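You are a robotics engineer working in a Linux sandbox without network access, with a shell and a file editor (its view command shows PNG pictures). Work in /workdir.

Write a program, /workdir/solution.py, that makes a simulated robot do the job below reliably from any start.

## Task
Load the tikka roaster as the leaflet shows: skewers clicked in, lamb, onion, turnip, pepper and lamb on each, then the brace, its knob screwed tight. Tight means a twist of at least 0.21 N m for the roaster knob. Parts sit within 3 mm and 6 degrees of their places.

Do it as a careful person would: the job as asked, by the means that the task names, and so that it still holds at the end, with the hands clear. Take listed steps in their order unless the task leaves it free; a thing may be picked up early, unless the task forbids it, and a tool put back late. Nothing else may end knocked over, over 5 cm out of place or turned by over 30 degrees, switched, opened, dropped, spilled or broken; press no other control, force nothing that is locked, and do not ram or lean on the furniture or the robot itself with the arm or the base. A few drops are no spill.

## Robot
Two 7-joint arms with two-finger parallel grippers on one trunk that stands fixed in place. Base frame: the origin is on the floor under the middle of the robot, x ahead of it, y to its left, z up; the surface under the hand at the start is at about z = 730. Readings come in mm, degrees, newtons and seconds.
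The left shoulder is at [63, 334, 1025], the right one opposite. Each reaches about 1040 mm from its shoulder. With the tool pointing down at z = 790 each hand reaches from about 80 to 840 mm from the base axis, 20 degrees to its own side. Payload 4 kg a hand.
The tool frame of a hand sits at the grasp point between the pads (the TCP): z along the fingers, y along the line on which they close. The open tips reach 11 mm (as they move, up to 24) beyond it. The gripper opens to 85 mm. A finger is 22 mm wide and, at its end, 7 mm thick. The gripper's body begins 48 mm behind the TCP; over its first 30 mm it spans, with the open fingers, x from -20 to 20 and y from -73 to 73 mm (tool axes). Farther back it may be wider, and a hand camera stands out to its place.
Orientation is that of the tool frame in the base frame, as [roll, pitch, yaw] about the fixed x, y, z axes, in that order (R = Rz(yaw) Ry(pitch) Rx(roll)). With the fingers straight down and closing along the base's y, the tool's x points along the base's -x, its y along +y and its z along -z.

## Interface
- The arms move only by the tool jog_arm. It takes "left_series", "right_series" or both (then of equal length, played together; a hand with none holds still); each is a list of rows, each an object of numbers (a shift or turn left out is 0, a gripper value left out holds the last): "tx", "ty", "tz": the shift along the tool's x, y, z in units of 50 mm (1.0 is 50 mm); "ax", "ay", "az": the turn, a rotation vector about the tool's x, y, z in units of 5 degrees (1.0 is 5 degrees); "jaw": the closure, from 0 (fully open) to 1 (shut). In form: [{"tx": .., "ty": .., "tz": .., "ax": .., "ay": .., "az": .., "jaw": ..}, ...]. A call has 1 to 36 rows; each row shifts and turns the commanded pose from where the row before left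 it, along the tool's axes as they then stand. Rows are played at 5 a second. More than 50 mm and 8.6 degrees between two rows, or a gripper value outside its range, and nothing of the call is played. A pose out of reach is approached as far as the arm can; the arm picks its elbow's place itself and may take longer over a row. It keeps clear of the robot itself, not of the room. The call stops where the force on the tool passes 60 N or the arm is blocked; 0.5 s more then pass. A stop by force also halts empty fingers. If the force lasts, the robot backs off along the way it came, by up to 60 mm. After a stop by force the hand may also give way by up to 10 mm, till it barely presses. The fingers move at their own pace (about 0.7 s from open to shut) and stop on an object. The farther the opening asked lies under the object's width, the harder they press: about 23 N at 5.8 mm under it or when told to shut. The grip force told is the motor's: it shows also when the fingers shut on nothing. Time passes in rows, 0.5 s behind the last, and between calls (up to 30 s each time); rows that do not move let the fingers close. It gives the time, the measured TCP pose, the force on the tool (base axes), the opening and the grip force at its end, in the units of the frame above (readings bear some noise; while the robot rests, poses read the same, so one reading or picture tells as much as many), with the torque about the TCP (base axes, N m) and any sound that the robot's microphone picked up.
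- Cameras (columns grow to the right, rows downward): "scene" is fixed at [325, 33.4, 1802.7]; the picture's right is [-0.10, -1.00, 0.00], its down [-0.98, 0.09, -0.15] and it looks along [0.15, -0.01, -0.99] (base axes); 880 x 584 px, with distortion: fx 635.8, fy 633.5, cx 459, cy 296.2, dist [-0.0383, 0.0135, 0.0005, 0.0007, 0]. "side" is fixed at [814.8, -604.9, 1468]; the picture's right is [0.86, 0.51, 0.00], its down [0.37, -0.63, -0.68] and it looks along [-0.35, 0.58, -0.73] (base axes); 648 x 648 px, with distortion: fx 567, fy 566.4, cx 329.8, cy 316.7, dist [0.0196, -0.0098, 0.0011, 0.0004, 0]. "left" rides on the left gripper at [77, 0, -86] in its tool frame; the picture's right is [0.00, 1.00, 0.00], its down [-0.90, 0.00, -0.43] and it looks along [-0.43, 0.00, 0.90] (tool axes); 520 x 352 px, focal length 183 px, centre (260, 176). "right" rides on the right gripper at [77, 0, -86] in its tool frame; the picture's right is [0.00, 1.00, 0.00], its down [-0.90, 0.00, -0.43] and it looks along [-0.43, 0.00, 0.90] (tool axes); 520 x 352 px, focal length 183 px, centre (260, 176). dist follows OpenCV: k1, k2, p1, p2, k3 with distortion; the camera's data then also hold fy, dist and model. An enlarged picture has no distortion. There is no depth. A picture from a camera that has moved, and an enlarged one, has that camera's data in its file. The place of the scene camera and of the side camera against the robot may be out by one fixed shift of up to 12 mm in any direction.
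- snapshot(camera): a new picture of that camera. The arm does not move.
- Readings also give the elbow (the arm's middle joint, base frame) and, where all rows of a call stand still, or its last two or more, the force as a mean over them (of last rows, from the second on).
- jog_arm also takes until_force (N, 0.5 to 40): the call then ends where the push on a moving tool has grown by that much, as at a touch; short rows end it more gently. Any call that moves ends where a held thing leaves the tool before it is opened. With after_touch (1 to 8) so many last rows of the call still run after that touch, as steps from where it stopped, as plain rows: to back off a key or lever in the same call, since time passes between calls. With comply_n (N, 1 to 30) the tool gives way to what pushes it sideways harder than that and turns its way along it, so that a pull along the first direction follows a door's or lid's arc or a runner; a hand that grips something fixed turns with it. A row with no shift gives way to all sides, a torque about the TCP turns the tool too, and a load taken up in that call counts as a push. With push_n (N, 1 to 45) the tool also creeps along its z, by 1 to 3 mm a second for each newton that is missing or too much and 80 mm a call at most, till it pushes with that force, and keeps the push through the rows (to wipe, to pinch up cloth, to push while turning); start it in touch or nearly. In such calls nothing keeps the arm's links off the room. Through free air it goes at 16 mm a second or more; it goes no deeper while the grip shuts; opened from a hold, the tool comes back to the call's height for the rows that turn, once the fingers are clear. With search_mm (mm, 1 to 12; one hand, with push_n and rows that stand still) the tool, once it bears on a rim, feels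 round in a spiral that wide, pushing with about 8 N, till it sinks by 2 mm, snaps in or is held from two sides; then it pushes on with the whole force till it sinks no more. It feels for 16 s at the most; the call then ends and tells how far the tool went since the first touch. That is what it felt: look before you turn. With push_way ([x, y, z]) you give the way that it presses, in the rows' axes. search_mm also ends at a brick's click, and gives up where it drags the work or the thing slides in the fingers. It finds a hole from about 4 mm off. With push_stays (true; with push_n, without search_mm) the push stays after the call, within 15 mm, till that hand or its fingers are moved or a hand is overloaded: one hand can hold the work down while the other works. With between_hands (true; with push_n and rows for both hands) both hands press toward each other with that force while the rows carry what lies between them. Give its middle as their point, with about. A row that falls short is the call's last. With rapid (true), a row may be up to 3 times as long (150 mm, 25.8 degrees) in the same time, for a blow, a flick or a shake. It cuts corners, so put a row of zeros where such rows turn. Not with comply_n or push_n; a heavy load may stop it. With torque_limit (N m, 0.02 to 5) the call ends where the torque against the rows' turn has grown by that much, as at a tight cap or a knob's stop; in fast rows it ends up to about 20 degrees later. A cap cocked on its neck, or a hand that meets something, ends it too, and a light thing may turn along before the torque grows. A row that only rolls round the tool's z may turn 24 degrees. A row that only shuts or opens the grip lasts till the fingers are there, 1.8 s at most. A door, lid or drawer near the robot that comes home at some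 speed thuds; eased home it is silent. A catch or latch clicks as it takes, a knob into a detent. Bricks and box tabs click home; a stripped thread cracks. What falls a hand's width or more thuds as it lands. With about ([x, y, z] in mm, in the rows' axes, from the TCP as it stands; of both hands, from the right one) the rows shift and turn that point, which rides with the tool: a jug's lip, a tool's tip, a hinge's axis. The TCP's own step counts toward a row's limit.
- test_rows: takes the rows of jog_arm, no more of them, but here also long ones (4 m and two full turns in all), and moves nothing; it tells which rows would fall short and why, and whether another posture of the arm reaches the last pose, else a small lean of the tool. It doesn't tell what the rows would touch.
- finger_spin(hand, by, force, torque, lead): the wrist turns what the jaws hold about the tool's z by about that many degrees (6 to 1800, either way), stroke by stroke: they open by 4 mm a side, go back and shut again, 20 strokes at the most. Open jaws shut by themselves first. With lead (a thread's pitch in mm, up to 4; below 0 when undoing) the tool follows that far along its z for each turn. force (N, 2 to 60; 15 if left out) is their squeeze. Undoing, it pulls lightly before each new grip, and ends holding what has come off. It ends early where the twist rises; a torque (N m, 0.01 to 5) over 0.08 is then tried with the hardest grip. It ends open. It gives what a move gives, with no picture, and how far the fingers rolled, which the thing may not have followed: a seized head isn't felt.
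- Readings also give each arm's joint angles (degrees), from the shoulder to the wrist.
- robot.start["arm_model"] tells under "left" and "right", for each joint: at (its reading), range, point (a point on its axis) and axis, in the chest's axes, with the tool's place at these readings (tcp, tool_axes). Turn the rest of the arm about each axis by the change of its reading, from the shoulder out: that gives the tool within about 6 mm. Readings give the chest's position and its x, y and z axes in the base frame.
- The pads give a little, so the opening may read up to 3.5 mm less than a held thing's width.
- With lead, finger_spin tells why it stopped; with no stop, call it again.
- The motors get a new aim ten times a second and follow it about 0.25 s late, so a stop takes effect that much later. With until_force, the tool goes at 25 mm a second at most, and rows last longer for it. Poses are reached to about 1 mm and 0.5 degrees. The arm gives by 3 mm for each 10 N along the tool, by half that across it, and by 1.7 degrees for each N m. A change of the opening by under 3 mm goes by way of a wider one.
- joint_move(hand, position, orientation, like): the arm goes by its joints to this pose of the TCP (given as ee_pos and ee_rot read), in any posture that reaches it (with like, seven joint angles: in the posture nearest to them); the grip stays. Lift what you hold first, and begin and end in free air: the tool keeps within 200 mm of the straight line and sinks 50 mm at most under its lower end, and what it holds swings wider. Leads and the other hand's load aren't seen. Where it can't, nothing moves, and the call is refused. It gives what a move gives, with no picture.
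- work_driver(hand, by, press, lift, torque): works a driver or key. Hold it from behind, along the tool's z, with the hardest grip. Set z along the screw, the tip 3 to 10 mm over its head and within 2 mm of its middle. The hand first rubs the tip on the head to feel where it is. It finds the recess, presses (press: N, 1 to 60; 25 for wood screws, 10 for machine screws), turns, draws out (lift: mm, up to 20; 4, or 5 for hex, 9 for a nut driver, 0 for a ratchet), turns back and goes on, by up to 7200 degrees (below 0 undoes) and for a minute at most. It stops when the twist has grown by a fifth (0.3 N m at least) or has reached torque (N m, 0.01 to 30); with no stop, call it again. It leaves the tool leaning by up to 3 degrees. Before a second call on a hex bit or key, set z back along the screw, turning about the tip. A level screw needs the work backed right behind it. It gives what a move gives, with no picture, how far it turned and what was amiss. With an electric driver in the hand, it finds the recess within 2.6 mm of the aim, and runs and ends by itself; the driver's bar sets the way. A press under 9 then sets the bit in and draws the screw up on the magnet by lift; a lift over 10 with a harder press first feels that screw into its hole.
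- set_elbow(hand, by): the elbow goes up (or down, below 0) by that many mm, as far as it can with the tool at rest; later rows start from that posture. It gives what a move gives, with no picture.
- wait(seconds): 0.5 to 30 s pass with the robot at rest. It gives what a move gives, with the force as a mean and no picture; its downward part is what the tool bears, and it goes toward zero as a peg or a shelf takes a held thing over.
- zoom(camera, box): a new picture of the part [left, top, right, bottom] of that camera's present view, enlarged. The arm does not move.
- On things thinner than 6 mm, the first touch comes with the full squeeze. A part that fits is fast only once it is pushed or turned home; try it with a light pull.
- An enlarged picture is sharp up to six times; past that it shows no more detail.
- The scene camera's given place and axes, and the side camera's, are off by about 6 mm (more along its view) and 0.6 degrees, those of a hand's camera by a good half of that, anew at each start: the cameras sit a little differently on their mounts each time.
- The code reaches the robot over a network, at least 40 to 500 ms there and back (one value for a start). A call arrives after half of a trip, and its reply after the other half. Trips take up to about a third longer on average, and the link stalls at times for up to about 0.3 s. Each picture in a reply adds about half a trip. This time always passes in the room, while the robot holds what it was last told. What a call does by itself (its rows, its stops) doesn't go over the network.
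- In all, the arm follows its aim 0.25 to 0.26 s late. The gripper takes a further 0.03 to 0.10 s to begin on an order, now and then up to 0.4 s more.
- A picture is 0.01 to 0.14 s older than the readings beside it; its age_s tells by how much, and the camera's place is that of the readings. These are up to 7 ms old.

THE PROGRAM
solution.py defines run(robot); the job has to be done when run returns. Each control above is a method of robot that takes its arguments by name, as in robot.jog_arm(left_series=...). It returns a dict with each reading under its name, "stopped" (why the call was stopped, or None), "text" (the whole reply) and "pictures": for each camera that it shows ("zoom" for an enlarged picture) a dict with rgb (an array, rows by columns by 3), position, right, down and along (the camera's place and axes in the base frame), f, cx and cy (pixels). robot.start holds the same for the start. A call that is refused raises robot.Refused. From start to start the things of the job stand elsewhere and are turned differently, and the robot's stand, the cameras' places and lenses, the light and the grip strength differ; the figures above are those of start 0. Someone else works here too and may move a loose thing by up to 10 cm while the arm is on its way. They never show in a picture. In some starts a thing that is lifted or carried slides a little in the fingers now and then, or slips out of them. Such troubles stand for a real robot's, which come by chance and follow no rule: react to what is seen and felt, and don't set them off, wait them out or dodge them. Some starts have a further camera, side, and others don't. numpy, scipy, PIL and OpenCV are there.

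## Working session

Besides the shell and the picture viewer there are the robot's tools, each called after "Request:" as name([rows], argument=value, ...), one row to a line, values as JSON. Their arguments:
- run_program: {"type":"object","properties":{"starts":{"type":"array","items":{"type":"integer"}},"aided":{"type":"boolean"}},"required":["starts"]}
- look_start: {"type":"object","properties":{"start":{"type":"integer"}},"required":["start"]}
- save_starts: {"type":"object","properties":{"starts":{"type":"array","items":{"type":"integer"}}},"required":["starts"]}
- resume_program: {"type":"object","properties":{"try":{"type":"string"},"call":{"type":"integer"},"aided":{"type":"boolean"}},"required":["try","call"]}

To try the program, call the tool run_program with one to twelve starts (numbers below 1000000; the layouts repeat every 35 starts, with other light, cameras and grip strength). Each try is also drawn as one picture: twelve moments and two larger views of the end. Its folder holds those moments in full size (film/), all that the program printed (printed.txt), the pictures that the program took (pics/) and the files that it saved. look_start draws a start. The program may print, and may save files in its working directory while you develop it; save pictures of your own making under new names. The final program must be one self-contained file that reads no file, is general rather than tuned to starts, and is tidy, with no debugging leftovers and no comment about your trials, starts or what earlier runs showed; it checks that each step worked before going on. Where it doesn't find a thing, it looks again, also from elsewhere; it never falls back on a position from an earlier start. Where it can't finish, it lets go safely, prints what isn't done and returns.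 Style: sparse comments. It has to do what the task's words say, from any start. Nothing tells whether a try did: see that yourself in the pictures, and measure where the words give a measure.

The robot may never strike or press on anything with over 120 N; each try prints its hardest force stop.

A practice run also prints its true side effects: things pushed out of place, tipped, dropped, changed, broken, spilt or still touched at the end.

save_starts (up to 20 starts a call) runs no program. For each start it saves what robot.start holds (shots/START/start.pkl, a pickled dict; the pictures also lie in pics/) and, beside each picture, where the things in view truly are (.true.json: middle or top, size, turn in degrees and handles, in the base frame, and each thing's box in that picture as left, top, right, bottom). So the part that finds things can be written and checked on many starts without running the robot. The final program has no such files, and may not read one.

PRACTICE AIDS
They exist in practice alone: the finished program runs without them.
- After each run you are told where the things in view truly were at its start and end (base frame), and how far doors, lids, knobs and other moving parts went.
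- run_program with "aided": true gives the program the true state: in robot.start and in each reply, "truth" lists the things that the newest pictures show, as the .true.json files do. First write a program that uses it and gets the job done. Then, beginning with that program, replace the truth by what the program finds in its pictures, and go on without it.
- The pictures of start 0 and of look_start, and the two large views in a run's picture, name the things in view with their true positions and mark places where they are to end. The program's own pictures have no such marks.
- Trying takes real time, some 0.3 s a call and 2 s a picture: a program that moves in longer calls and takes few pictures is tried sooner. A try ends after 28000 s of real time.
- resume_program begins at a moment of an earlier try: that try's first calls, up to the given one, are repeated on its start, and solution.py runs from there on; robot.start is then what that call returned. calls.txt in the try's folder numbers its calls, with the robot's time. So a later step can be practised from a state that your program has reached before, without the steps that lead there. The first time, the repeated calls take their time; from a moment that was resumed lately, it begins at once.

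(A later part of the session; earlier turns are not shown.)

```bash
cd /workdir; cat src/a_core.py src/f_arm.py
```

```text
"""Loads the tikka roaster: skewers, five layers of food, the brace and its knob.

Everything is found with the hand cameras. Lengths are in mm, angles in degrees, poses are 4 x 4 matrices.
"""
import warnings
from itertools import combinations, product

import cv2
import numpy as np
from scipy.optimize import least_squares
from scipy.spatial import cKDTree
from scipy.spatial.transform import Rotation

UP = np.array([0.0, 0.0, 1.0])
TABLE, BOARD = 730.0, 739.0
norm, inverse = np.linalg.norm, np.linalg.inv
warnings.simplefilter("ignore", RuntimeWarning)  # NaN stands for whatever a picture doesn't show


class Setback(Exception):
    """A step went wrong and may be tried again."""


def unit(v):
    return v / (norm(v, axis=-1, keepdims=True) + 1e-12)


def spin(axis, degrees):
    """Rotation matrices about a coordinate axis (0, 1 or 2)."""
    a = np.radians(degrees)
    i, j = (axis + 1) % 3, (axis + 2) % 3
    R = np.zeros(np.shape(a) + (3, 3))
    R[..., axis, axis] = 1
    R[..., i, i] = R[..., j, j] = np.cos(a)
    R[..., j, i] = np.sin(a)
    R[..., i, j] = -np.sin(a)
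    return R


def rotation(vector):
    return Rotation.from_rotvec(vector, degrees=True).as_matrix()


def frame(p=(0, 0, 0), R=np.eye(3)):
    T = np.zeros(np.broadcast_shapes(np.shape(p)[:-1], np.shape(R)[:-2]) + (4, 4))
    T[..., :3, :3], T[..., :3, 3], T[..., 3, 3] = R, p, 1
    return T


def shifted(T, shift):
    return frame(T[..., :3, 3] + shift, T[..., :3, :3])


def apply(T, P):
    return P @ np.swapaxes(T[..., :3, :3], -1, -2) + T[..., None, :3, 3]


def rigid(model, points):
    """The poses that carry the model's points closest to each set of points."""
    middle = points.mean(-2)
    u, _, v = np.linalg.svd(np.swapaxes(points - middle[..., None, :], -1, -2) @ (model - model.mean(0)))
    u[..., 2] *= np.linalg.det(u @ v)[..., None]
    return frame(middle, u @ v) @ frame(-model.mean(0))


def down(heading, tilt):
    """Tool pointing down, camera toward heading, then tilted so that it points that way."""
    return spin(2, heading) @ spin(0, 180) @ spin(1, tilt)


def aimed(at, along):
    """Poses whose z points along a direction."""
    return frame(at, spin(2, bearing(along)) @ spin(1, np.degrees(np.arccos(unit(along)[..., 2]))))


def bearing(v):
    return np.degrees(np.arctan2(v[..., 1], v[..., 0]))


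def lean(T):
    return np.degrees(np.arccos(np.clip(T[..., 2, 2], -1, 1)))


def zyz(R):
    return bearing(R[..., 2]), lean(R), 180 - bearing(R[..., 2, :])


def over(value, limit):
    return np.maximum(value - limit, 0)


def climb(rate, spread):
    """The best-rated parameters round zero, by sampling ever closer to the best so far."""
    random, middle, spread = np.random.default_rng(0), np.zeros(len(spread)), np.diag(np.square(spread))
    for _ in range(8):
        tries = random.multivariate_normal(middle, spread, 200)
        best = tries[np.argsort(-rate(tries))[:20]]
        middle, spread = best.mean(0), (best - middle).T @ (best - middle) / len(best)
    return middle


class Kinematics:
    UPPER, FORE, HAND = 420.8, 314.4, 309.5
    SWIVELS = np.arange(-60, 61, 10.0)

    def __init__(self, side, chest):
        self.side = side
        self.shoulder = np.array(chest) + [60, 330 * side, 0]
        self.signs = np.array([-side, 1, side, 1, side, 1, side])

    def forward(self, q):
        a = np.moveaxis(q * self.signs, -1, 0)
        upper = spin(2, a[0]) @ spin(1, a[1]) @ spin(2, a[2])
        fore = upper @ spin(1, a[3])
        R = fore @ spin(2, a[4]) @ spin(1, a[5]) @ spin(2, a[6] + 180)
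        elbow = self.shoulder + self.UPPER * upper[..., 2]
        wrist = elbow + self.FORE * fore[..., 2]
        return elbow, wrist, frame(wrist + self.HAND * R[..., 2], R)

    def postures(self, T):
        """Joint angles for each elbow swivel and both wrist folds: (..., postures, 7)."""
        w = T[..., None, :3, 3] - self.HAND * T[..., None, :3, 2] - self.shoulder
        d, a, b = norm(w, axis=-1), self.UPPER, self.FORE
        bend = np.degrees(np.arccos(np.clip((d * d - a * a - b * b) / (2 * a * b), -1, 1)))
        lift = np.degrees(np.arccos(np.clip((d * d + a * a - b * b) / (2 * a * d), -1, 1)))
        aim = spin(2, bearing(w)) @ spin(1, np.degrees(np.arccos(w[..., 2] / d)))
        upper = aim @ spin(2, self.SWIVELS) @ spin(1, -lift)
        wrist = np.swapaxes(upper @ spin(1, bend), -1, -2) @ T[..., None, :3, :3] @ spin(2, 180)
        q = np.stack(np.broadcast_arrays(*zyz(upper), bend, *zyz(wrist)), -1)
        folded = q * [1, 1, 1, 1, 1, -1, 1] + [0, 0, 0, 0, 180, 0, 180]
        return (np.concatenate([q, folded], -2) * self.signs + 180) % 360 - 180

    def strain(self, q):
        """About 0 for an easy posture, over 1 near a joint limit or a singularity."""
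        a = np.abs(np.moveaxis(q, -1, 0))
        terms = [over(a[4], 135) / 28, over(a[6], 140) / 24, over(55, a[3]) / 30, over(a[3], 128) / 8,
                 over(20, a[3]) / 4, over(32, a[5]) / 18, over(a[5], 95) / 15 + over(a[5], 110) / 2,
                 over(22, a[1]) / 14, a[2] / 200]
        return sum(t * t for t in terms)


# One arm with its hand and camera

AXES = ("tx", "ty", "tz", "ax", "ay", "az")
OPEN = 85.2


def turn_between(a, b):
    return Rotation.from_matrix(a[:3, :3].T @ b[:3, :3]).as_rotvec(degrees=True)


class Arm:
    def __init__(self, robot, readings, name):
        self.robot, self.readings, self.name = robot, readings, name
        self.side = 1 if name == "left" else -1
        self.kinematics = Kinematics(self.side, readings["chest position"])
        self.camera = Camera()
        self.rest = frame([350, 320 if name == "left" else -380, TABLE + 280], down(0, 0))
        self.load, self.way_out, self.heard = None, [], ""

    def call(self, control, **arguments):
        reply = getattr(self.robot, control)(**arguments)
        self.readings.update(reply)
        self.heard += " ".join(line for line in reply["text"].splitlines() if line.startswith("heard"))
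        return reply

    def reading(self, name):
        return np.array(self.readings[f"{self.name}_{name}"], float)

    @property
    def tool(self):
        return frame(self.reading("ee_pos"), Rotation.from_euler("xyz", self.reading("ee_rot"), degrees=True).as_matrix())

    @property
    def joints(self):
        return self.reading("joint angles")

    @property
    def opening(self):
        return float(self.reading("grip_width"))

    @property
    def squeeze(self):
        return float(self.reading("finger_force"))

    @property
    def holding(self):
        return self.squeeze > 1.8 and self.opening > 2

    @property
    def resting(self):
        return norm(self.tool - self.rest) < 15

    @property
    def stance(self):
        """Points of hand and forearm while the other arm moves: at rest, unless this one holds something."""
        if not self.load:
            return apply(self.rest, np.array([[0, 0, 0], [0, 0, -150], [0, 0, -310], [-150, 0, -370]]))
        elbow, wrist, tool = self.kinematics.forward(self.joints)
        return np.vstack([np.linspace(tool[:3, 3], wrist, 3), (wrist + elbow) / 2])

    def play(self, rows, **options):
        """Plays rows; returns whether they ran to their end."""
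        for first in range(0, len(rows), 36):
            stopped = self.call("jog_arm", **{self.name + "_series": rows[first:first + 36]}, **options)["stopped"]
            self.check_load()
            if stopped:
                return False
        return True

    def check_load(self):
        if self.load:
            self.load.pose = self.tool @ self.load.held
            if not self.holding:
                raise Setback(f"the {self.load.kind} left the fingers")

    def jog(self, *legs, opening=None, until_force=None):
        """Moves in straight lines; each leg is a pose and the millimetres to a row. What could roll off goes slowly."""
        rows, at, most = [], self.tool, 20 if self.load and self.load.firm else 45
        for target, step in legs:
            shift, turn = (target[:3, 3] - at[:3, 3]) @ at[:3, :3], turn_between(at, target)
            count = int(max(norm(shift) / min(step, most), norm(turn) / 7)) + 1
            for i in range(count):
                along = shift @ rotation(turn * i / count)
                rows.append(dict(zip(AXES, (np.r_[along / 50, turn / 5] / count).tolist())))
            at = target
        if opening is not None:
            rows[0]["jaw"] = 1 - opening / OPEN
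        return self.play(rows + [{}], **({"until_force": until_force} if until_force else {}))

    def distance_to(self, target):
        return norm((self.tool - target)[:3, 3])

    def move(self, *legs, **options):
        target = legs[-1][0]
        arrived = self.jog(*legs, **options)
        if arrived and self.distance_to(target) > 6:
            arrived = self.jog((target, 12))
        if not arrived or self.distance_to(target) > 12:
            raise Setback(f"the {self.name} hand didn't get where it was sent")

    def align(self, target):
        for _ in range(3):
            if self.distance_to(target) > 0.6 or norm(turn_between(self.tool, target)) > 0.6:
                self.move((target, 8))

    def swing(self, target, posture):
        angles = Rotation.from_matrix(target[:3, :3]).as_euler("xyz", degrees=True)
        reply = self.call("joint_move", hand=self.name, position=target[:3, 3].tolist(),
                          orientation=angles.tolist(), like=posture.tolist())
        self.check_load()
        if reply["stopped"] or self.distance_to(target) > 12:
            raise Setback(f"the {self.name} arm was stopped on its way")
        self.play([{}])

    def glide(self, posture):
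        """Follows the way that the joints would take to a posture close by, at a jog's pace."""
        way = np.linspace(self.joints, posture, int(np.abs(posture - self.joints).max() / 10) + 2)[1:]
        self.jog(*[(tool, 45) for tool in self.kinematics.forward(way)[2]])

    def set_opening(self, *widths):
        self.play([{"jaw": 1 - float(np.clip(width / OPEN, 0, 1))} for width in widths] + [{}])

    def grasp(self, part):
        """Shuts on a part; food is squeezed only as hard as it bears."""
        held, before = inverse(self.tool) @ part.pose, self.opening
        span = part.span(held)
        least = min(span, part.width)
        if part.firm:
            self.set_opening(0)
        else:
            asked = span - part.pinch
            self.set_opening(span + 3, asked)
            for _ in range(4):
                if 8 < self.squeeze < 21 or asked < least - 7:
                    break
                asked += -3.1 if self.squeeze < 2.5 else (self.squeeze - 14) / 5.5
                self.set_opening(asked)
        if self.squeeze < 5 or not least - 4 < self.opening < span + 5:
            self.set_opening(before)
            raise Setback(f"the fingers missed the {part.kind}")
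        held[1, 3] -= apply(held, part.handle[None])[0, 1]
        self.load, part.gripped, part.held = part, held, held

    def release(self, margin):
        opening, self.load = max(self.opening, self.load.width, 11) + margin, None
        self.set_opening(opening)

    def look(self, point=None, radius=None, box=None):
        """A picture of the hand's camera: all of it, a box, or what lies within a radius of a point."""
        if point is not None:
            q = apply(inverse(self.tool @ self.camera.mount), point[None])[0]
            half = np.clip(radius * FOCAL * norm(q) / q[2] ** 2, 29.5, PICTURE[1] / 2) * PICTURE / PICTURE[1]
            middle = np.clip(q[:2] / q[2] * FOCAL + PICTURE / 2, half, PICTURE - half)
            box = np.r_[middle - half, middle + half].round().astype(int).tolist()
        if box is None:
            picture = self.call("snapshot", camera=self.name)["pictures"][self.name]
        else:
            picture = self.call("zoom", camera=self.name, box=box)["pictures"]["zoom"]
        return Shot(picture, self.camera, self.tool, self.opening)

    def look_past_load(self, *where):
        shot = self.look(*where)
        if self.load:
            shot.hide(apply(self.load.pose, self.load.hulls))
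        return shot
```

```bash
cd /workdir; cat src/e_scene.py; cat src/x_dev.py
```

```text
# What is known of the roaster and the counter

class Roaster:
    """The dish with its post; stacks holds None for an empty socket, else the pieces on that skewer."""

    def __init__(self):
        self.pose, self.stacks, self.knob = None, [None] * 3, None
        self.braced = self.tight = False

    @property
    def at(self):
        return self.pose[:3, 3]

    def holds(self, point):
        return norm((point - self.at)[:2]) < 88

    def roofs(self, point):
        """Whether a point lies down in the dish, among loaded skewers."""
        return self.holds(point) and any(self.stacks) and point[2] < TABLE + COLLAR

    def top(self, slot):
        return COLLAR + sum(piece.height for piece in self.stacks[slot])

    def lacking(self):
        """The kinds of the parts still to be fitted, in their order."""
        kinds = [Skewer] * self.stacks.count(None)
        kinds += [kind for layer, kind in enumerate(LAYERS) for stack in self.stacks if len(stack or []) <= layer]
        return kinds + [Brace] * (not self.braced) + [Knob] * (not self.tight)

    def add(self, part, seat):
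        slot = norm(SOCKETS - seat[:3, 3], axis=1).argmin()
        if isinstance(part, Skewer):
            self.stacks[slot] = []
        elif isinstance(part, Piece):
            self.stacks[slot].append(part)
        elif isinstance(part, Brace):
            self.braced = True
        else:
            self.knob = part

    def fittings(self, eye):
        """The outline of what shows how the roaster is turned."""
        if self.braced:
            return silhouette(placed(self.brace_seats()[0], Brace.plan), 4, eye)
        lines = []
        for slot, socket in enumerate(SOCKETS):
            if self.stacks[slot] is None:
                lines += [circle(socket + BOSS * UP, 4.4, 12, 1), circle(socket + BOSS * UP, 8.85, 16, -1)]
            else:
                lines.append(Skewer.rod(socket + (self.top(slot) + 8) * UP, socket + (COLLAR + ROD) * UP, eye))
            if self.stacks[slot] == []:
                lines.append(circle(socket + (COLLAR - 1) * UP, 10, 20))
        return np.vstack(lines)

    def outline(self, eye):
        lines = [circle(RIM * UP, 96, 72, 1), circle(RIM * UP, 92, 48, 1), circle(STUD * UP, 3, 16),
                 flanks((SHOULDER + 5) * UP, (STUD - 3) * UP, [4], 4, eye), self.fittings(eye)]
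        if not self.braced:
            lines += [circle(SHOULDER * UP, 7, 20), flanks(100 * UP, (SHOULDER - 4) * UP, [7.3], 12, eye)]
        return np.vstack(lines)

    def hulls(self):
        """What stands up from the dish, as convex bodies."""
        posts = [(np.zeros(3), 8, 12, STUD)]
        for slot, stack in enumerate(self.stacks):
            if stack is not None:
                posts += [(SOCKETS[slot], 3, COLLAR, COLLAR + ROD), (SOCKETS[slot], 11, DISH, COLLAR)]
            if stack:
                posts.append((SOCKETS[slot], 22, COLLAR, self.top(slot)))
        hulls = [np.vstack([circle(at + z * UP, radius, 8)[:, :3] for z in heights]) for at, radius, *heights in posts]
        if self.braced:
            hulls += list(apply(self.brace_seats()[0], Brace.hulls))
        return [apply(self.pose, hull) for hull in hulls]

    def body(self):
        parts = [balls(circle(z * UP, 93, 100)[:, :3], 3) for z in (8, RIM - 3)]
        parts += [column(12 * UP, (SHOULDER - 5) * UP, 7.3), column(SHOULDER * UP, (STUD - 4) * UP, 4),
                  balls(SOCKETS + 10 * UP, 10)]
        for slot, socket in enumerate(SOCKETS):
            if self.stacks[slot] is not None:
                parts.append(placed_balls(frame(socket + COLLAR * UP), Skewer.body))
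            if self.stacks[slot]:
                parts += [column(edge + (COLLAR + 8) * UP, edge + (self.top(slot) - 8) * UP, 8, 8)
                          for edge in circle(socket, 12, 8)[:, :3]]
        if self.braced:
            parts.append(placed_balls(self.brace_seats()[0], Brace.body))
        return placed_balls(self.pose, np.vstack(parts))

    def fit(self, shots, reaches, rim_only=False):
        def moved(x):
            return self.pose @ frame([x[0], x[1], 0], spin(2, x[2]))

        def model(x, shot):
            return placed(moved(x), self.outline(seen_from(moved(x), shot))[:72 if rim_only else None])

        x, quality = fit_outline(shots, model, np.zeros(3), [6, 6, 3], reaches)
        self.pose = moved(x)
        return quality

    def refit(self, shot, reaches):
        """Corrects the pose by a picture; returns False, and leaves it, unless that shows the roaster close to it."""
        before = self.pose
        if self.fit([shot], reaches) > 0.35 and norm((self.pose - before)[:3, 3]) < 5:
            return True
        self.pose = before
        return False

    def hidden_in(self, shot):
        return np.isfinite(shot.colours(placed(self.pose, self.outline(UP))[:, :3])).mean() < 0.4

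    def find(self, shots):
        """Looks for the black dish anywhere on the counter."""
        points = grid(COUNTER + RIM * UP, COUNTER_REACH, 4)
        black = colour_share("black", shots, points)
        found = peaks(mean_over(black, disc(23, 18)) - mean_over(black, disc(29, 26)), points, 0.45, 150)
        if found:
            self.pose = frame(found[0][0] - RIM * UP, np.eye(3) if self.pose is None else self.pose[:3, :3])
            self.fit(shots, [10, 6, 3], rim_only=True)
        return bool(found)

    def find_turn(self, shots, slack, margin=0.0):
        """Turns the roaster to where its fittings show, if they show there better by a margin; returns whether."""
        poses = self.pose @ frame(R=spin(2, np.arange(-60, 60, 0.5).reshape(8, 30)))
        scores = np.mean([[edge_score([shot], self.fittings(seen_from(some[15], shot)), some, slack) for some in poses]
                          for shot in shots], 0).ravel()
        better = scores.max() > scores[len(scores) // 2] + margin
        if better:
            self.pose = poses.reshape(-1, 4, 4)[scores.argmax()]
        return better

    def calibrate(self, camera, shots):
        """Fits the roaster's pose and the camera's mount together; returns whether they fit well."""
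        def model(x, shot, count=None):
            camera.mount = nudged(MOUNT, x[4:])
            self.pose = pose @ frame(x[:3], spin(2, x[3]))
            return placed(self.pose, self.outline(seen_from(self.pose, shot))[:count])

        pose = self.pose
        x = fit_outline(shots, lambda x, shot: model(x, shot, 72), np.zeros(10), [10, 10, 1, 0.1, 4, 4, 4, 0.4, 0.4, 0.4],
                        [12, 6, 3])[0]
        model(x, shots[0])
        self.find_turn(shots, 2)
        pose, x[:4] = self.pose, 0
        pose[2, 3] = TABLE
        x, quality = fit_outline(shots, model, x, [5, 5, 0.3, 3, 5, 5, 5, 1, 1, 1], [6, 4, 3, 2, 1, 0.8])
        model(x, shots[0])
        self.pose[2, 3] = TABLE
        camera.calibrated = quality > 0.5
        if not camera.calibrated:
            camera.mount = MOUNT
        return camera.calibrated

    @staticmethod
    def brace_seats():
        return frame((SHOULDER + 4) * UP, THIRDS @ spin(2, 180))

    def goal(self, part):
        """Where this part may go next."""
        if isinstance(part, Brace):
            return Goal(self, self.brace_seats(), STUD - SHOULDER, 5)
        if isinstance(part, Knob):
            return Goal(self, frame((STUD + 4) * UP, ALL_ROUND), 6, 0)
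        layers = [-1 if stack is None else len(stack) for stack in self.stacks]
        slots = np.flatnonzero(np.array(layers) == min(layers))
        if isinstance(part, Skewer):
            height, rise, slack = COLLAR, 13, 0
        else:
            height, rise = self.top(slots[0]) + part.height / 2, COLLAR + ROD - self.top(slots[0])
            slack = rise - 24
        seats = frame(SOCKETS[slots, None] + height * UP, ALL_ROUND).reshape(-1, 4, 4)
        return Goal(self, seats, rise, slack)


class Goal:
    """Seats in a base's frame. A part enters rise above its seat and may be let go slack above it."""

    def __init__(self, base, seats, rise, slack):
        self.base, self.seats, self.rise, self.slack = base, seats, rise, slack
        self.costs = np.zeros(len(seats))

    def shun(self, seat):
        self.costs += 2 * (norm(self.seats - seat, axis=(1, 2)) < 0.8)


class Scene:
    def __init__(self, wall):
        self.roaster, self.wall = Roaster(), wall
        self.parts, self.misses = [], []
        self.leaflet = self.stand = self.puck = self.bare = None

    def furniture(self):
        """The leaflet's wedge: its face and its two sides."""
        if self.leaflet is None:
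            return np.zeros((0, 4))
        edges = np.linspace(LEAFLET[:2], LEAFLET[:1:-1], 26)
        face = balls(np.linspace(edges[:, 0], edges[:, 1], 36), 5)
        sides = [column(top * [1, 1, 0], top, 5, 14) for top in edges[::2].reshape(-1, 3)]
        return placed_balls(self.leaflet, np.vstack([face, *sides]) * [1, 0.985, 1, 1] + [3, 0, -2, 0])

    def obstacles(self, skip=None):
        found = [self.furniture(), self.roaster.body()]
        found += [placed_balls(part.pose, part.body) for part in self.parts if part is not skip]
        if self.stand is not None:
            found.append(placed_balls(self.stand, balls(grid(-8 * UP, (18, 72), 9), 8)))
        pucks = [part.pose for part in self.parts if isinstance(part, Brace) and part is not skip]
        found += [placed_balls(pose, PUCK) for pose in (pucks if self.puck is None else [self.puck])]
        return np.vstack(found)

    def wall_gap(self, points):
        return (self.wall[:3, 3] - points) @ self.wall[:3, 1]

    def mask(self, shot, loaded=True):
        """Blanks out the leaflet's drawings and, if asked, what is loaded on the roaster."""
        shot.hide([apply(self.leaflet, LEAFLET), *(self.roaster.hulls() if loaded else [])])

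    def find_roaster(self, shots):
        """Looks for the roaster afresh; returns whether it was found."""
        roaster, before = self.roaster, self.roaster.pose
        for shot in shots:
            self.mask(shot, loaded=False)
        if roaster.find(shots):
            roaster.find_turn(shots, 2)
            if roaster.fit(shots, [4, 2.5, 1.5]) > 0.35:
                return True
        roaster.pose = before
        return False

    def missed(self, part):
        """The grips that went wrong on such a part in this place."""
        return [grip for other, grip in self.misses if type(other) is type(part) and other.beside(part)]

    def doubt(self, part):
        return part.doubt + 0.25 * len(self.missed(part))

    def search(self, kind, shots, centre=COUNTER, reach=COUNTER_REACH):
        centre = np.r_[centre[:2], TABLE]
        for shot in shots:
            self.mask(shot, loaded=kind is not Brace)
        found = kind.search(self, shots, centre, reach)
        sure = [part for part in found if not self.missed(part)]
        if kind in FALLEN and len(sure) < self.roaster.lacking().count(kind):
            for shot, part in product(shots, sure):
                shot.hide(apply(part.pose, part.hulls))
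            fallen = FALLEN[kind].search(self, shots, centre, reach)
            found = fallen + [part for part in found if not any(part.beside(other) for other in fallen)]
        return [part for part in found if self.wall_gap(part.middle) > 8]

    def resting_places(self, part):
        """Where a part can be put down: its stand, or bare places within easy reach; upright, on its side or as it lay."""
        if part.origin is not None:
            return [Goal(Part(part.origin), frame(R=part.turns), 30, 0)]
        (points, bare), obstacles = self.bare, self.obstacles(part)
        nearest = cKDTree(obstacles[:, :2]).query(points[..., :2])[0]
        score = np.minimum(nearest, 110) - 0.15 * norm(points[..., :2] - [450, 30], axis=-1)
        score -= 400 * (1 - spread_over(bare, disc(10)))
        ways = [(np.eye(3), 100 * isinstance(part, Skewer)), (part.lay, 4)]
        if isinstance(part, (Piece, Knob)):
            ways += [(spin(0, 90) @ turn, 2) for turn in part.turns if turn[2, 2] > 0]
        seats = frame(R=np.concatenate([ALL_ROUND @ turn for turn, _ in ways])) @ frame(-part.focus)
        seats = shifted(seats, -np.outer(apply(seats, part.hulls.reshape(-1, 3))[..., 2].min(-1), UP))
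        goals = []
        for spot, value in peaks(score, points, score.max() - 45, 110)[:3]:
            goals.append(Goal(Part(frame(spot)), seats, 20, 0))
            goals[-1].costs += np.repeat([cost for _, cost in ways], len(ALL_ROUND)) + (score.max() - value) / 30
            goals[-1].costs += crowding(gaps(shifted(seats, spot), part.box[None], obstacles) - 10)
        return goals

import pickle, time, traceback, copy, sys, warnings
np.set_printoptions(suppress=True,precision=1,linewidth=200)
warnings.simplefilter('ignore')
LIMIT=1700; EV=[]; SH=[]; LOGF=open('log.txt','w'); ST={'t':0,'n':0,'truth':None,'pics':0}
def L(*a): print('%6.1f %4d'%(ST['t'],ST['n']),*a,file=LOGF,flush=True)
_print=print
def print(*a,**k):
    if 'file' not in k: L('>>>',*a)
    _print(*a,**k)
def wrap(cls,name):
    def deco(f):
        orig=getattr(cls,name); setattr(cls,name,lambda *a,**k:f(orig,*a,**k))
    return deco
def ptxt(T): return '%s h%.0f t%.0f'%(T[:3,3],bearing(T[:3,0]),np.degrees(np.arctan2(T[2,0],-T[2,2])))
def tru(part):
    T=[t for t in ST['truth'] or [] if part.kind in t['name']]
    if not T: return ''
    t=min(T,key=lambda t:norm(t['centre']-part.at)); return 'err %s tilt %s'%(part.at-t['centre'],t['tilt'])
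CALLS=[]; CMD={}
def stk(s): return [None if x is None else [p.kind for p in x] for x in s.stacks]
@wrap(Arm,'call')
def _(f,s,c,**k):
    if ST['t']>LIMIT: raise TimeoutError
    try: r=f(s,c,**k)
    except s.robot.Refused as e: L('REFUSED',c,e,{a:np.round(b) for a,b in k.items() if a in('position','like')},s.joints); raise
    ST['t']=r.get('t',ST['t']); ST['n']+=1; ST['truth']=r.get('truth') if r.get('pictures') else ST['truth']
    if c=='joint_move': CMD[s.name]=frame(k['position'],Rotation.from_euler('xyz',k['orientation'],degrees=True).as_matrix())
    if c=='jog_arm':
        for row in k[s.name+'_series']:
            v=np.array([row.get(a,0) for a in AXES]); CMD[s.name]=CMD.get(s.name,s.tool)@frame(v[:3]*50,rotation(v[3:]*5))
    if r.get('stopped') or c=='finger_spin': CMD[s.name]=s.tool
    CALLS.append((ST['n'],s.name,c,dict(k,cmd=CMD.get(s.name),tool=s.tool,text=r['text'] if r.get('stopped') or c=='finger_spin' else None),{a:b for a,b in r.items() if a.startswith(s.name) or a in('t','stopped')}))
    h=[l for l in r['text'].splitlines() if l.startswith('heard') or 'reach' in l or 'fingers rolled' in l]
    if h or r.get('stopped'): L('  ',c,*h,'|',str(r.get('stopped')).replace('the force on the tool changed by as much as was asked','touch').split('; the commanded')[0],s.tool[:3,3],'F',s.reading('force'))
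    return r
@wrap(Arm,'look')
def _(f,s,*a,**k):
    o=f(s,*a,**k); o.i=len(SH); SH.append(dict(n=ST['n'],hand=s.name,tool=o.tool,opening=s.opening,mount=s.camera.mount,cal=s.camera.calibrated,cam=s.camera,f=o.f,c=o.centre,truth=ST['truth'],hid=[])); return o
@wrap(Shot,'hide')
def _(f,s,b):
    if hasattr(s,'i'): SH[s.i]['hid']+=list(b)
    return f(s,b)
@wrap(Arm,'swing')
def _(f,s,T,q):
    t=ST['t']; q0=s.joints; f(s,T,q); L('  swing',s.name[0],ptxt(T),'dq %.0f off %.0f dt %.1f'%(abs(q-q0).max(),abs(q-s.joints).max(),ST['t']-t))
@wrap(Arm,'grasp')
def _(f,s,p):
    try: f(s,p)
    finally: L('  grasp',p.kind,'w %.1f F %.1f'%(s.opening,s.squeeze),'force',s.reading('force'))
_fo=fit_outline; Q=[]
def fit_outline(*a):
    x,q=_fo(*a); Q.append(round(float(q),2)); return x,q
def ev(name,obj,before,shots,res,**k): EV.append(dict(name=name,kind=type(obj).__name__,before=before,after=obj.pose,shots=[s.i for s in shots],res=res,**k))
for K in (Skewer,Brace,Knob,Piece,FallenSkewer,FallenBrace):
    @wrap(K,'locate')
    def _(f,s,sc,shots):
        if not shots: return f(s,sc,shots)
        b=s.pose; Q.clear(); r=f(s,sc,shots); Q.append(round(float(s.doubt),2)); ev('locate',s,b,shots,r,roaster=sc.roaster.pose,stacks=stk(sc.roaster),leaflet=sc.leaflet); L('  locate',s.kind,r,s.at,'d',s.at-b[:3,3],'lean %.0f'%lean(s.pose),Q,tru(s),'pic',shots[-1].i); return r
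for K in (Part,Skewer):
    @wrap(K,'follow')
    def _(f,s,tool,shots):
        b=tool@s.gripped; h=s.held; Q.clear(); r=f(s,tool,shots); ev('follow',s,b,shots,r,handle=s.handle,gripped=s.gripped,tool=tool); L('  follow',s.kind,len(shots),'SLID'*int(s.held is not s.gripped),'d',(s.at-b[:3,3])@tool[:3,:3],'turn',turn_between(b,s.pose),Q,tru(s),'pic',shots[-1].i); return r
@wrap(Planner,'watching')
def _(f,s,arm,holder):
    p=f(s,arm,holder); L('  watching %.1f'%p.cost,arm.name[0],ptxt(p.path[0]),'holder',ptxt(holder.tool)); return p
@wrap(Piece,'measure')
def _(f,s,shots):
    r=f(s,shots); Q.append('m%.2f l%.0f'%(r,lean(s.pose))); return r
@wrap(Roaster,'fit')
def _(f,s,shots,*a,**k):
    b=s.pose; r=f(s,shots,*a,**k); ev('roaster',s,b,shots,r,stacks=stk(s),braced=s.braced)
    L('  roaster q %.2f'%r,s.at[:2],'d',(s.at-b[:3,3])[:2],'%.1f'%turn_between(b,s.pose)[2],'pic',shots[-1].i); return r
@wrap(Roaster,'calibrate')
def _(f,s,cam,shots):
    Q.clear(); r=f(s,cam,shots); e=inverse(MOUNT)@cam.mount; ev('cal',s,s.pose,shots,r); L('calibrate',r,Q,s.at,'%.1f'%bearing(s.pose[:3,0]),e[:3,3],turn_between(MOUNT,cam.mount)); return r
@wrap(Job,'confirm')
def _(f,s):
    part=s.entering[1]; Q.clear(); r=f(s); L('  confirm',part.kind,r,Q[-2:],'pic',len(SH)-1); EV.append(dict(name='confirm',kind=type(part).__name__,after=part.pose,shots=[len(SH)-1],res=r)); return r
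@wrap(Planner,'picking')
def _(f,s,part,goal,*a):
    t=time.time(); p=f(s,part,goal,*a); L('  picking',part.kind,'cost %.2f'%p.cost,*((p.arm.name[0],ptxt(p.path[2]),'open %.0f'%p.opening,'held',p.held[:3,3],'skew %.0f'%((bearing(p.held[1,:3])+45)%90-45),'RELAY'*int(p.relay)) if p.cost<1e9 else ()),'%.1fs'%(time.time()-t))
    if p.cost>4: EV.append(dict(name='hard',scene=copy.deepcopy(s.scene),part=s.scene.parts.index(part),readings={a:b for a,b in s.arms[0].readings.items() if a not in('pictures','truth')}))
    return p
@wrap(Planner,'route')
def _(f,s,arm,path,*a):
    t=time.time(); r=f(s,arm,path,*a); q=arm.joints; c=[]
    for p in r: c.append(round(float(s.route_cost(arm,q,p[None])[0]),1)); q=p
    if len(r)>1 or max(c)>1.5: L('  route',c,'end %.1f'%s.posture_cost(arm,q),arm.joints.round(),q.round(),'%.1fs'%(time.time()-t))
    return r
@wrap(Job,'enter')
def _(f,s,arm,part,goal,seated,h):
    e0=(arm.tool-seated)[:2,3]; r=f(s,arm,part,goal,seated,h); L('  enter',part.kind,r,arm.name[0],ptxt(seated),'want %.0f got %.1f'%(h,arm.tool[2,3]-seated[2,3]),'side',e0,(arm.tool-seated)[:2,3],'F',arm.reading('force'),'sq %.0f'%arm.squeeze); return r
@wrap(Job,'choose')
def _(f,s,kind):
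    p=f(s,kind); L('CHOOSE',type(p).__name__,p.at,'doubt %.2f lean %.0f'%(s.scene.doubt(p),lean(p.pose)),'left',len(s.roaster.lacking())); return p
@wrap(Job,'take')
def _(f,s,arm,part,plan):
    ST['grip']=plan.path[2]; return f(s,arm,part,plan)
@wrap(Arm,'grasp')
def _(f,s,p): L('  at grip off',(s.tool-ST['grip'])[:3,3]); return f(s,p)
@wrap(Arm,'glide')
def _(f,s,P):
    q=s.joints; f(s,P); L('  glide',1,'dq %.0f off %.0f miss %.1f'%(abs(P-q).max(),abs(P-s.joints).max(),s.distance_to(s.kinematics.forward(P)[2])),ptxt(s.tool))
@wrap(Job,'take_stock')
def _(f,s,*a):
    f(s,*a); L('stock',*['%s%s%.1f'%(p.kind[:3],p.at[:2].round().astype(int),p.doubt) for p in s.scene.parts])
@wrap(Job,'put_down')
def _(f,s,arm): L('PUTDOWN',arm.load.kind); return f(s,arm)
@wrap(Job,'let_go')
def _(f,s,arm): L('LETGO',arm.load.kind); return f(s,arm)
@wrap(Job,'tighten')
def _(f,s,k):
    try: return f(s,k)
    finally: L('  tighten',s.roaster.tight,'%.1f'%s.screwed)
@wrap(Scene,'find_roaster')
def _(f,s,shots):
    r=f(s,shots); L('FINDROASTER',r,s.roaster.at[:2],'%.0f'%bearing(s.roaster.pose[:3,0]),'pic',shots[0].i); return r
@wrap(Roaster,'find_turn')
def _(f,s,shots,slack,*m):
    b=s.pose; r=f(s,shots,slack,*m)
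    if m and r: L('TURNED %.0f'%turn_between(b,s.pose)[2],'pic',shots[0].i)
    return r
@wrap(Job,'photograph')
def _(f,s): L('SURVEY'); return f(s)
@wrap(Job,'look_again')
def _(f,s,kind,point):
    L('LOOK',kind.kind,point); t=time.time(); n=len(SH); f(s,kind,point); F=[p for p in s.scene.parts if isinstance(p,kind)]
    EV.append(dict(name='again',kind=kind.__name__,point=point,shots=list(range(n,len(SH))),found=[(type(p).__name__,p.pose,p.doubt) for p in F],roaster=s.roaster.pose,stacks=stk(s.roaster),leaflet=s.scene.leaflet,wall=s.scene.wall))
    L('  found',*['%s%s%.1f'%(type(p).__name__,p.middle.round().astype(int),s.scene.doubt(p)) for p in F],'pic',n,'%.0fs'%(time.time()-t))
DROPS={}; RNG=np.random.default_rng()
@wrap(Job,'bring')
def _(f,s,arm,plan,goal,*a):
    k=arm.load.kind
    if DROPS.get(k,0)>0:
        DROPS[k]-=1; u=RNG.random()
        if u<0.2: pass
        elif u<0.45: s.travel(arm,plan.path); arm.move((shifted(arm.tool,np.r_[RNG.uniform(-120,30),RNG.uniform(-150,150),0]),40))
        else:
            s.travel(arm,plan.path); v=RNG.uniform(0,1.6); p=plan.path
            arm.move(*([(p[0]+v*(p[1]-p[0]),35)] if v<1 else [(p[1],35),(p[1]+(v-1)*(p[2]-p[1]),25)]))
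            if v>1: arm.way_out=[p[2],p[1]]
        L('FORCED DROP',k,arm.load.at); arm.set_opening(arm.opening+12); arm.play([{}]*4)
    return f(s,arm,plan,goal,*a)
@wrap(Job,'carry_out')
def _(f,s):
    try: f(s)
    except Unfinished: raise
    except Exception: L('CRASH',traceback.format_exc()); _print(traceback.format_exc()[-600:]); raise
ONLY=[]
@wrap(Job,'advance')
def _(f,s):
    if ONLY and s.roaster.lacking()[0] not in ONLY: raise Unfinished('ONLY done')
    return f(s)
_init=Job.__init__
def _i(s,robot): _init(s,robot); s.troubles=s.troubles[:2]; ST['food']=[t['centre'] for t in robot.start.get('truth',[]) if 'piece' in t['name']]
@wrap(Scene,'obstacles')
def _(f,s,*a): return f(s,*a) if LAYERS or not ST['food'] else np.vstack([f(s,*a),balls(np.array(ST['food'],float),18)])
Job.__init__=_i
_run=run
def run(robot):
    t=time.time()
    try: _run(robot)
    except Exception: L('CRASH',traceback.format_exc()); _print(traceback.format_exc()[-600:])
    L('END real %.0f'%(time.time()-t))
    for x in SH: x['white']=x.pop('cam').white
    for e in EV:
        if 'scene' in e:
            sc=e['scene']; d=dict(vars(sc)); d['parts']=[(type(p).__name__,dict(vars(p),earlier=[])) for p in sc.parts]; d['misses']=[]; d['roaster']=dict(vars(sc.roaster),stacks=stk(sc.roaster)); e['scene']=d
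    pickle.dump((SH,EV,CALLS),open('dev.pkl','wb'))
    _print('\n'*3000)
```

```bash
cd /workdir; ls runs/033_start23; wc runs/033_start23/*.txt; grep -n -i "blocked\|REFUSED" runs/033_start23/log.txt | cut -c1-420 | head -40
```

```text
calls.txt
film.png
log.txt
printed.txt
solution.py
  519  2076 10322 runs/033_start23/calls.txt
  563 11942 65429 runs/033_start23/log.txt
 3018   181  4010 runs/033_start23/printed.txt
 4100 14199 79761 total
204: 866.5  356 REFUSED joint_move it found no way there; nothing moved {'position': array([ 498.,  154., 1011.]), 'like': array([ -13.,   46.,    0.,  147., -119.,   97., -169.])} [  78.1   27.5   72.3   77.6  -26.1   93.1 -144.3]
207: 868.6  358 REFUSED joint_move it found no way there; nothing moved {'position': array([ 498.,  154., 1011.]), 'like': array([ -13.,   46.,    0.,  147., -119.,   97., -169.])} [  78.1   27.5   72.3   77.6  -26.1   93.1 -144.3]
210: 874.0  361 REFUSED joint_move it found no way there; nothing moved {'position': array([ 498.,  154., 1011.]), 'like': array([ -13.,   46.,    0.,  147., -119.,   97., -169.])} [  78.2   27.8   72.9   77.4  -26.5   93.4 -144. ]
213: 876.2  363 REFUSED joint_move it found no way there; nothing moved {'position': array([ 498.,  154., 1011.]), 'like': array([ -13.,   46.,    0.,  147., -119.,   97., -169.])} [  78.2   27.8   72.9   77.4  -26.5   93.4 -144. ]
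216: 881.6  366 REFUSED joint_move it found no way there; nothing moved {'position': array([ 498.,  154., 1011.]), 'like': array([ -13.,   46.,    0.,  147., -119.,   97., -169.])} [  78.2   27.8   72.8   77.5  -26.4   93.3 -144. ]
219: 883.7  368 REFUSED joint_move it found no way there; nothing moved {'position': array([ 498.,  154., 1011.]), 'like': array([ -13.,   46.,    0.,  147., -119.,   97., -169.])} [  78.2   27.8   72.8   77.5  -26.4   93.3 -144. ]
224: 896.6  373    jog_arm | stopped in row 1 (left hand): the arm was blocked (upper arm on something outside) [ 501.1  150.7 1013.4] F [-0.4  0.3 -0.5]
225: 898.8  374    jog_arm | stopped in row 1 (left hand): the arm was blocked (upper arm on something outside) [ 495.8  138.2 1016.7] F [ 0.2  0.5 -0.4]
227: 900.8  375    jog_arm | stopped in row 1 (left hand): the arm was blocked (upper arm on something outside) [ 489.1  122.  1023.4] F [-0.2 -0.3 -1.1]
228: 902.1  376    jog_arm | stopped in row 1 (left hand): the arm was blocked (upper arm on something outside) [ 488.9  121.9 1021.1] F [-1.2  0.3 -1.1]
230: 903.1  377    jog_arm | stopped in row 1 (left hand): the arm was blocked (upper arm on something outside) [ 486.5  114.1 1022. ] F [ 0.  -0.3  1.1]
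246: 925.1  384 REFUSED joint_move it found no way there; nothing moved {'position': array([ 560.,   80., 1100.]), 'like': array([ 37.,  38.,  27.,  46., -17.,  99.,  72.])} [ -19.3   46.3  -15.6  144.9 -120.    86.6 -161.3]
248: 925.1  384 REFUSED joint_move it found no way there; nothing moved {'position': array([ 560.,   80., 1100.]), 'like': array([ 37.,  38.,  27.,  46., -17.,  99.,  72.])} [ -19.3   46.3  -15.6  144.9 -120.    86.6 -161.3]
249: 956.9  385    jog_arm | stopped in row 3 (left hand): the arm was blocked (upper arm on something outside) [ 485.5  116.5 1035. ] F [-0.4 -0.6 -0.5]
251: 956.9  385 REFUSED joint_move it found no way there; nothing moved {'position': array([ 560.,   80., 1100.]), 'like': array([ 37.,  38.,  27.,  46., -17.,  99.,  72.])} [ -20.3   43.5  -16.   144.6 -119.2   85.3 -164.4]
253: 956.9  385 REFUSED joint_move it found no way there; nothing moved {'position': array([ 560.,   80., 1100.]), 'like': array([ 37.,  38.,  27.,  46., -17.,  99.,  72.])} [ -20.3   43.5  -16.   144.6 -119.2   85.3 -164.4]
254: 958.8  386    jog_arm | stopped in row 3 (left hand): the arm was blocked [ 486.4  119.8 1045.7] F [ 0.  -0.5 -0.6]
256: 958.8  386 REFUSED joint_move it found no way there; nothing moved {'position': array([ 560.,   80., 1100.]), 'like': array([ 37.,  38.,  27.,  46., -17.,  99.,  72.])} [ -21.1   40.8  -16.4  144.5 -119.    84.1 -167.3]
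258: 958.8  386 REFUSED joint_move it found no way there; nothing moved {'position': array([ 560.,   80., 1100.]), 'like': array([ 37.,  38.,  27.,  46., -17.,  99.,  72.])} [ -21.1   40.8  -16.4  144.5 -119.    84.1 -167.3]
259: 960.9  387    jog_arm | stopped in row 3 (left hand): the arm was blocked (upper arm on something outside) [ 485.9  124.1 1078.1] F [-0.3 -0.4 -0.1]
260: 962.1  388    jog_arm | stopped in row 3 (left hand): the arm was blocked (upper arm on something outside) [ 475.1   88.  1069.3] F [-0.5  0.  -1.6]
276: 985.7  395 REFUSED joint_move it found no way there; nothing moved {'position': array([ 560.,   80., 1100.]), 'like': array([ 27.,  36.,   0.,  46.,   0.,  98., -27.])} [ -26.6   32.9  -25.9  138.1 -111.2   70.6 -174.4]
278: 985.7  395 REFUSED joint_move it found no way there; nothing moved {'position': array([ 560.,   80., 1100.]), 'like': array([ 27.,  36.,   0.,  46.,   0.,  98., -27.])} [ -26.6   32.9  -25.9  138.1 -111.2   70.6 -174.4]
279:1017.2  396    jog_arm | stopped in row 1 (left hand): the arm was blocked (upper arm on something outside) [ 472.3   84.7 1070.5] F [ 0.2  0.4 -0.2]
281:1017.2  396 REFUSED joint_move it found no way there; nothing moved {'position': array([ 560.,   80., 1100.]), 'like': array([ 27.,  36.,   0.,  46.,   0.,  98., -27.])} [ -26.5   32.8  -26.5  138.  -111.    70.2 -174.2]
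283:1017.2  396 REFUSED joint_move it found no way there; nothing moved {'position': array([ 560.,   80., 1100.]), 'like': array([ 27.,  36.,   0.,  46.,   0.,  98., -27.])} [ -26.5   32.8  -26.5  138.  -111.    70.2 -174.2]
284:1019.0  397    jog_arm | stopped in row 1 (left hand): the arm was blocked (upper arm on something outside) [ 469.7   80.5 1072. ] F [ 0.3 -0.2 -0.3]
286:1019.0  397 REFUSED joint_move it found no way there; nothing moved {'position': array([ 560.,   80., 1100.]), 'like': array([ 27.,  36.,   0.,  46.,   0.,  98., -27.])} [ -26.5   32.7  -27.3  137.9 -111.    69.8 -174. ]
288:1019.0  397 REFUSED joint_move it found no way there; nothing moved {'position': array([ 560.,   80., 1100.]), 'like': array([ 27.,  36.,   0.,  46.,   0.,  98., -27.])} [ -26.5   32.7  -27.3  137.9 -111.    69.8 -174. ]
289:1021.5  398    jog_arm | stopped in row 1 (left hand): the arm was blocked (upper arm on something outside) [ 463.4   73.  1076.3] F [ 0.1  0.1 -0.4]
290:1022.7  399    jog_arm | stopped in row 2 (left hand): the arm was blocked (upper arm on something outside) [ 460.1   58.8 1070.3] F [-1.   0.5 -1.1]
306:1041.6  406 REFUSED joint_move it found no way there; nothing moved {'position': array([ 560.,  220., 1100.]), 'like': array([12., 28.,  0., 60.,  0., 92., 78.])} [ -27.    31.8  -31.6  134.9 -107.2   64.1 -174.7]
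308:1041.6  406 REFUSED joint_move it found no way there; nothing moved {'position': array([ 560.,  220., 1100.]), 'like': array([12., 28.,  0., 60.,  0., 92., 78.])} [ -27.    31.8  -31.6  134.9 -107.2   64.1 -174.7]
309:1074.0  407    jog_arm | stopped in row 1 (left hand): the arm was blocked (upper arm on something outside) [ 453.6   50.8 1074.5] F [ 0.5  0.8 -0.3]
311:1074.0  407 REFUSED joint_move it found no way there; nothing moved {'position': array([ 560.,  220., 1100.]), 'like': array([12., 28.,  0., 60.,  0., 92., 78.])} [ -24.8   30.5  -30.1  135.  -107.    65.  -175. ]
313:1074.0  407 REFUSED joint_move it found no way there; nothing moved {'position': array([ 560.,  220., 1100.]), 'like': array([12., 28.,  0., 60.,  0., 92., 78.])} [ -24.8   30.5  -30.1  135.  -107.    65.  -175. ]
314:1076.7  408    jog_arm | stopped in row 1 (left hand): the arm was blocked (upper arm on something outside) [ 453.1   51.5 1075.4] F [0.  0.4 0.4]
316:1076.7  408 REFUSED joint_move it found no way there; nothing moved {'position': array([ 560.,  220., 1100.]), 'like': array([12., 28.,  0., 60.,  0., 92., 78.])} [ -25.1   30.2  -30.3  134.9 -106.6   64.9 -175.4]
318:1076.7  408 REFUSED joint_move it found no way there; nothing moved {'position': array([ 560.,  220., 1100.]), 'like': array([12., 28.,  0., 60.,  0., 92., 78.])} [ -25.1   30.2  -30.3  134.9 -106.6   64.9 -175.4]
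319:1078.4  409    jog_arm | stopped in row 1 (left hand): the arm was blocked (upper arm on something outside) [ 452.2   48.9 1076.4] F [-0.3 -0.1 -1.1]
```

```bash
cd /workdir; sed -n 190,232p runs/033_start23/log.txt | cut -c1-260; grep -n "def find_wall" -A22 src/*.py | cut -c1-170; ls shots | head -50; ls shots/23 shots/23/pics 2>/dev/null
```

```text
 802.8  334   picking skewer cost 11.20 l [ 413.5 -161.6  755.5] h-74 t-2 open 20 held [-45.    0.   16.7] skew 0  6.4s
 802.8  334   route [0.2, 0.2] end 0.1 [ 66.  20.  80. 111. -35.  44.  30.] [ 21.  54. -60.  52.  45.  95.  10.] 0.2s
 815.5  336   swing l [ 560.  220. 1100.] h-90 t-0 dq 80 off 2 dt 12.7
 820.5  338   swing l [509.8 -65.4 975.9] h-74 t-2 dq 68 off 4 dt 5.0
 822.5  342   locate skewer True [ 414.  -114.5  739.9] d [12.9  3.1 -0.6] lean 93 [0.57]  pic 96
 822.5  342   picking skewer cost 11.38 l [ 423.4 -159.4  755.6] h-78 t-3 open 20 held [-45.   -0.   18.1] skew 0  5.5s
 833.5  345   locate skewer True [ 410.2 -114.7  739.6] d [-3.8 -0.2 -0.3] lean 93 [0.65]  pic 97
 833.5  345   picking skewer cost 11.81 l [ 421.1 -159.4  755.6] h-76 t-3 open 20 held [-45.    0.   18.6] skew 0  4.3s
 847.8  349    jog_arm | stopped in row 7 (left hand): touch [ 422.  -159.7  754.8] F [0.4 0.5 0.9]
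 848.9  350   at grip off [ 0.9 -0.3 -0.8]
 850.5  351   grasp skewer w 4.8 F 18.7 force [ 0.1 -0.9 -0.4]
 854.2  352   route [0.1, 0.3, 0.5] end 10.6 [ 38.  56. -52.  44.  41.  96.   6.] [ -13.   46.    0.  147. -119.   97. -169.] 0.2s
 858.8  354   swing l [ 560.   80. 1100.] h-0 t0 dq 52 off 0 dt 4.6
 866.5  356   swing l [ 420.   80. 1100.] h135 t0 dq 117 off 3 dt 7.7
 866.5  356 REFUSED joint_move it found no way there; nothing moved {'position': array([ 498.,  154., 1011.]), 'like': array([ -13.,   46.,    0.,  147., -119.,   97., -169.])} [  78.1   27.5   72.3   77.6  -26.1   93.1 -144.3]
 866.5  356   route [0.0, 0.5] end 10.6 [  78.   28.   72.   78.  -26.   93. -144.] [ -13.   46.    0.  147. -119.   97. -169.] 0.2s
 868.6  358   swing l [ 420.   80. 1100.] h135 t0 dq 3 off 3 dt 2.1
 868.6  358 REFUSED joint_move it found no way there; nothing moved {'position': array([ 498.,  154., 1011.]), 'like': array([ -13.,   46.,    0.,  147., -119.,   97., -169.])} [  78.1   27.5   72.3   77.6  -26.1   93.1 -144.3]
 871.1  359   route [0.1, 0.5] end 10.6 [  56.   30.   68.   58.  -29.  108. -135.] [ -13.   46.    0.  147. -119.   97. -169.] 0.2s
 874.0  361   swing l [ 420.   80. 1100.] h135 t0 dq 21 off 3 dt 2.9
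 874.0  361 REFUSED joint_move it found no way there; nothing moved {'position': array([ 498.,  154., 1011.]), 'like': array([ -13.,   46.,    0.,  147., -119.,   97., -169.])} [  78.2   27.8   72.9   77.4  -26.5   93.4 -144. ]
 874.0  361   route [0.0, 0.5] end 10.6 [  78.   28.   73.   77.  -26.   93. -144.] [ -13.   46.    0.  147. -119.   97. -169.] 0.2s
 876.2  363   swing l [ 420.   80. 1100.] h135 t0 dq 3 off 3 dt 2.2
 876.2  363 REFUSED joint_move it found no way there; nothing moved {'position': array([ 498.,  154., 1011.]), 'like': array([ -13.,   46.,    0.,  147., -119.,   97., -169.])} [  78.2   27.8   72.9   77.4  -26.5   93.4 -144. ]
 878.6  364   route [0.1, 0.5] end 10.6 [  56.   30.   68.   58.  -29.  108. -135.] [ -13.   46.    0.  147. -119.   97. -169.] 0.2s
 881.6  366   swing l [ 420.   80. 1100.] h135 t0 dq 21 off 3 dt 3.0
 881.6  366 REFUSED joint_move it found no way there; nothing moved {'position': array([ 498.,  154., 1011.]), 'like': array([ -13.,   46.,    0.,  147., -119.,   97., -169.])} [  78.2   27.8   72.8   77.5  -26.4   93.3 -144. ]
 881.6  366   route [0.0, 0.5] end 10.6 [  78.   28.   73.   78.  -26.   93. -144.] [ -13.   46.    0.  147. -119.   97. -169.] 0.2s
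 883.7  368   swing l [ 420.   80. 1100.] h135 t0 dq 3 off 3 dt 2.1
 883.7  368 REFUSED joint_move it found no way there; nothing moved {'position': array([ 498.,  154., 1011.]), 'like': array([ -13.,   46.,    0.,  147., -119.,   97., -169.])} [  78.2   27.8   72.8   77.5  -26.4   93.3 -144. ]
 890.8  370    jog_arm left hand out of reach, approached as far as the arm can: row 19 (row 19: joint 6, 7 at its end (1 is at the shoulder); short by 3.0 mm and 3.0 degrees) | None [ 495.2  152.  1055.5] F [-0.3 -0.5  0.4]
 891.9  371    jog_arm left hand out of reach, approached as far as the arm can: row 2 (row 2: joint 6, 7 at its end (1 is at the shoulder); short by 4.0 mm and 6.0 degrees) | None [ 494.2  152.8 1049.3] F [ 0.2  0.7 -0.9]
 895.3  372    jog_arm left hand out of reach, approached as far as the arm can: row 11 (row 11: joint 4 at its end (1 is at the shoulder); short by 4.0 mm and 3.0 degrees) | None [ 500.8  153.8 1012.1] F [-0.7 -0.6 -1.2]
 895.3  372   glide 1 dq 52 off 2 miss 3.5 [ 500.8  153.8 1012.1] h-158 t91
 896.6  373    jog_arm | stopped in row 1 (left hand): the arm was blocked (upper arm on something outside) [ 501.1  150.7 1013.4] F [-0.4  0.3 -0.5]
 898.8  374    jog_arm | stopped in row 1 (left hand): the arm was blocked (upper arm on something outside) [ 495.8  138.2 1016.7] F [ 0.2  0.5 -0.4]
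 898.8  374   glide 1 dq 8 off 8 miss 16.9 [ 495.8  138.2 1016.7] h-159 t91
 900.8  375    jog_arm | stopped in row 1 (left hand): the arm was blocked (upper arm on something outside) [ 489.1  122.  1023.4] F [-0.2 -0.3 -1.1]
 902.1  376    jog_arm | stopped in row 1 (left hand): the arm was blocked (upper arm on something outside) [ 488.9  121.9 1021.1] F [-1.2  0.3 -1.1]
 902.1  376   glide 1 dq 11 off 14 miss 34.7 [ 488.9  121.9 1021.1] h-160 t91
 903.1  377    jog_arm | stopped in row 1 (left hand): the arm was blocked (upper arm on something outside) [ 486.5  114.1 1022. ] F [ 0.  -0.3  1.1]
 903.1  377 >>> Trying again: the skewer couldn't be fitted from this grip.
 903.1  377 PUTDOWN skewer
src/c_things.py:66:def find_wall(shots):
src/c_things.py-67-    points = grid(COUNTER + [0, 470, 0], (350, 200), 2)
src/c_things.py-68-    return match_flat(shots, line([-300, 0, 0], [300, 0, 0], 150), points, np.arange(-4, 4.1, 0.25))[0]
src/c_things.py-69-
src/c_things.py-70-
src/c_things.py-71-def find_leaflet(shots):
src/c_things.py-72-    points = grid(COUNTER + [220, -60, 6], (130, 400), 2)
src/c_things.py-73-    foot = match_flat(shots, line(*LEAFLET[:2], 100), points, np.arange(-6, 6.1, 0.5))[0][0]
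src/c_things.py-74-    poses = foot @ frame(grid(np.zeros(3), (15, 200), 3).reshape(-1, 3))
src/c_things.py-75-    scores = edge_score(shots, polygon(LEAFLET, 12), poses, 2.5)
src/c_things.py-76-    return poses[scores.argmax()], scores.max()
src/c_things.py-77-
src/c_things.py-78-
src/c_things.py-79-def find_stands(shots, centre, reach):
src/c_things.py-80-    points = grid(centre + 18 * UP, reach, 2)
src/c_things.py-81-    wood = spread_over(colour_share("wood", shots, points), disc(16))
src/c_things.py-82-    matches = match_flat(shots, polygon(STAND, 3), points, np.arange(0, 180, 3), np.minimum(wood, 0.25) - 0.25)
src/c_things.py-83-    return [pose for pose, score in matches if score > 0.5]
src/c_things.py-84-
src/c_things.py-85-
src/c_things.py-86-def seen_from(pose, shot):
src/c_things.py-87-    """Where the eye is in the frame of a pose."""
src/c_things.py-88-    return (shot.eye - pose[:3, 3]) @ pose[:3, :3]
0
1
10
11
12
13
14
15
16
17
18
19
2
20
21
22
23
24
25
26
27
28
29
3
30
31
32
33
34
4
5
6
7
8
9
shots/23:
pics
start.pkl

shots/23/pics:
000_left.json
000_left.png
000_left.true.json
000_right.json
000_right.png
000_right.true.json
000_scene.json
000_scene.png
000_scene.true.json
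000_side.json
000_side.png
000_side.true.json
```

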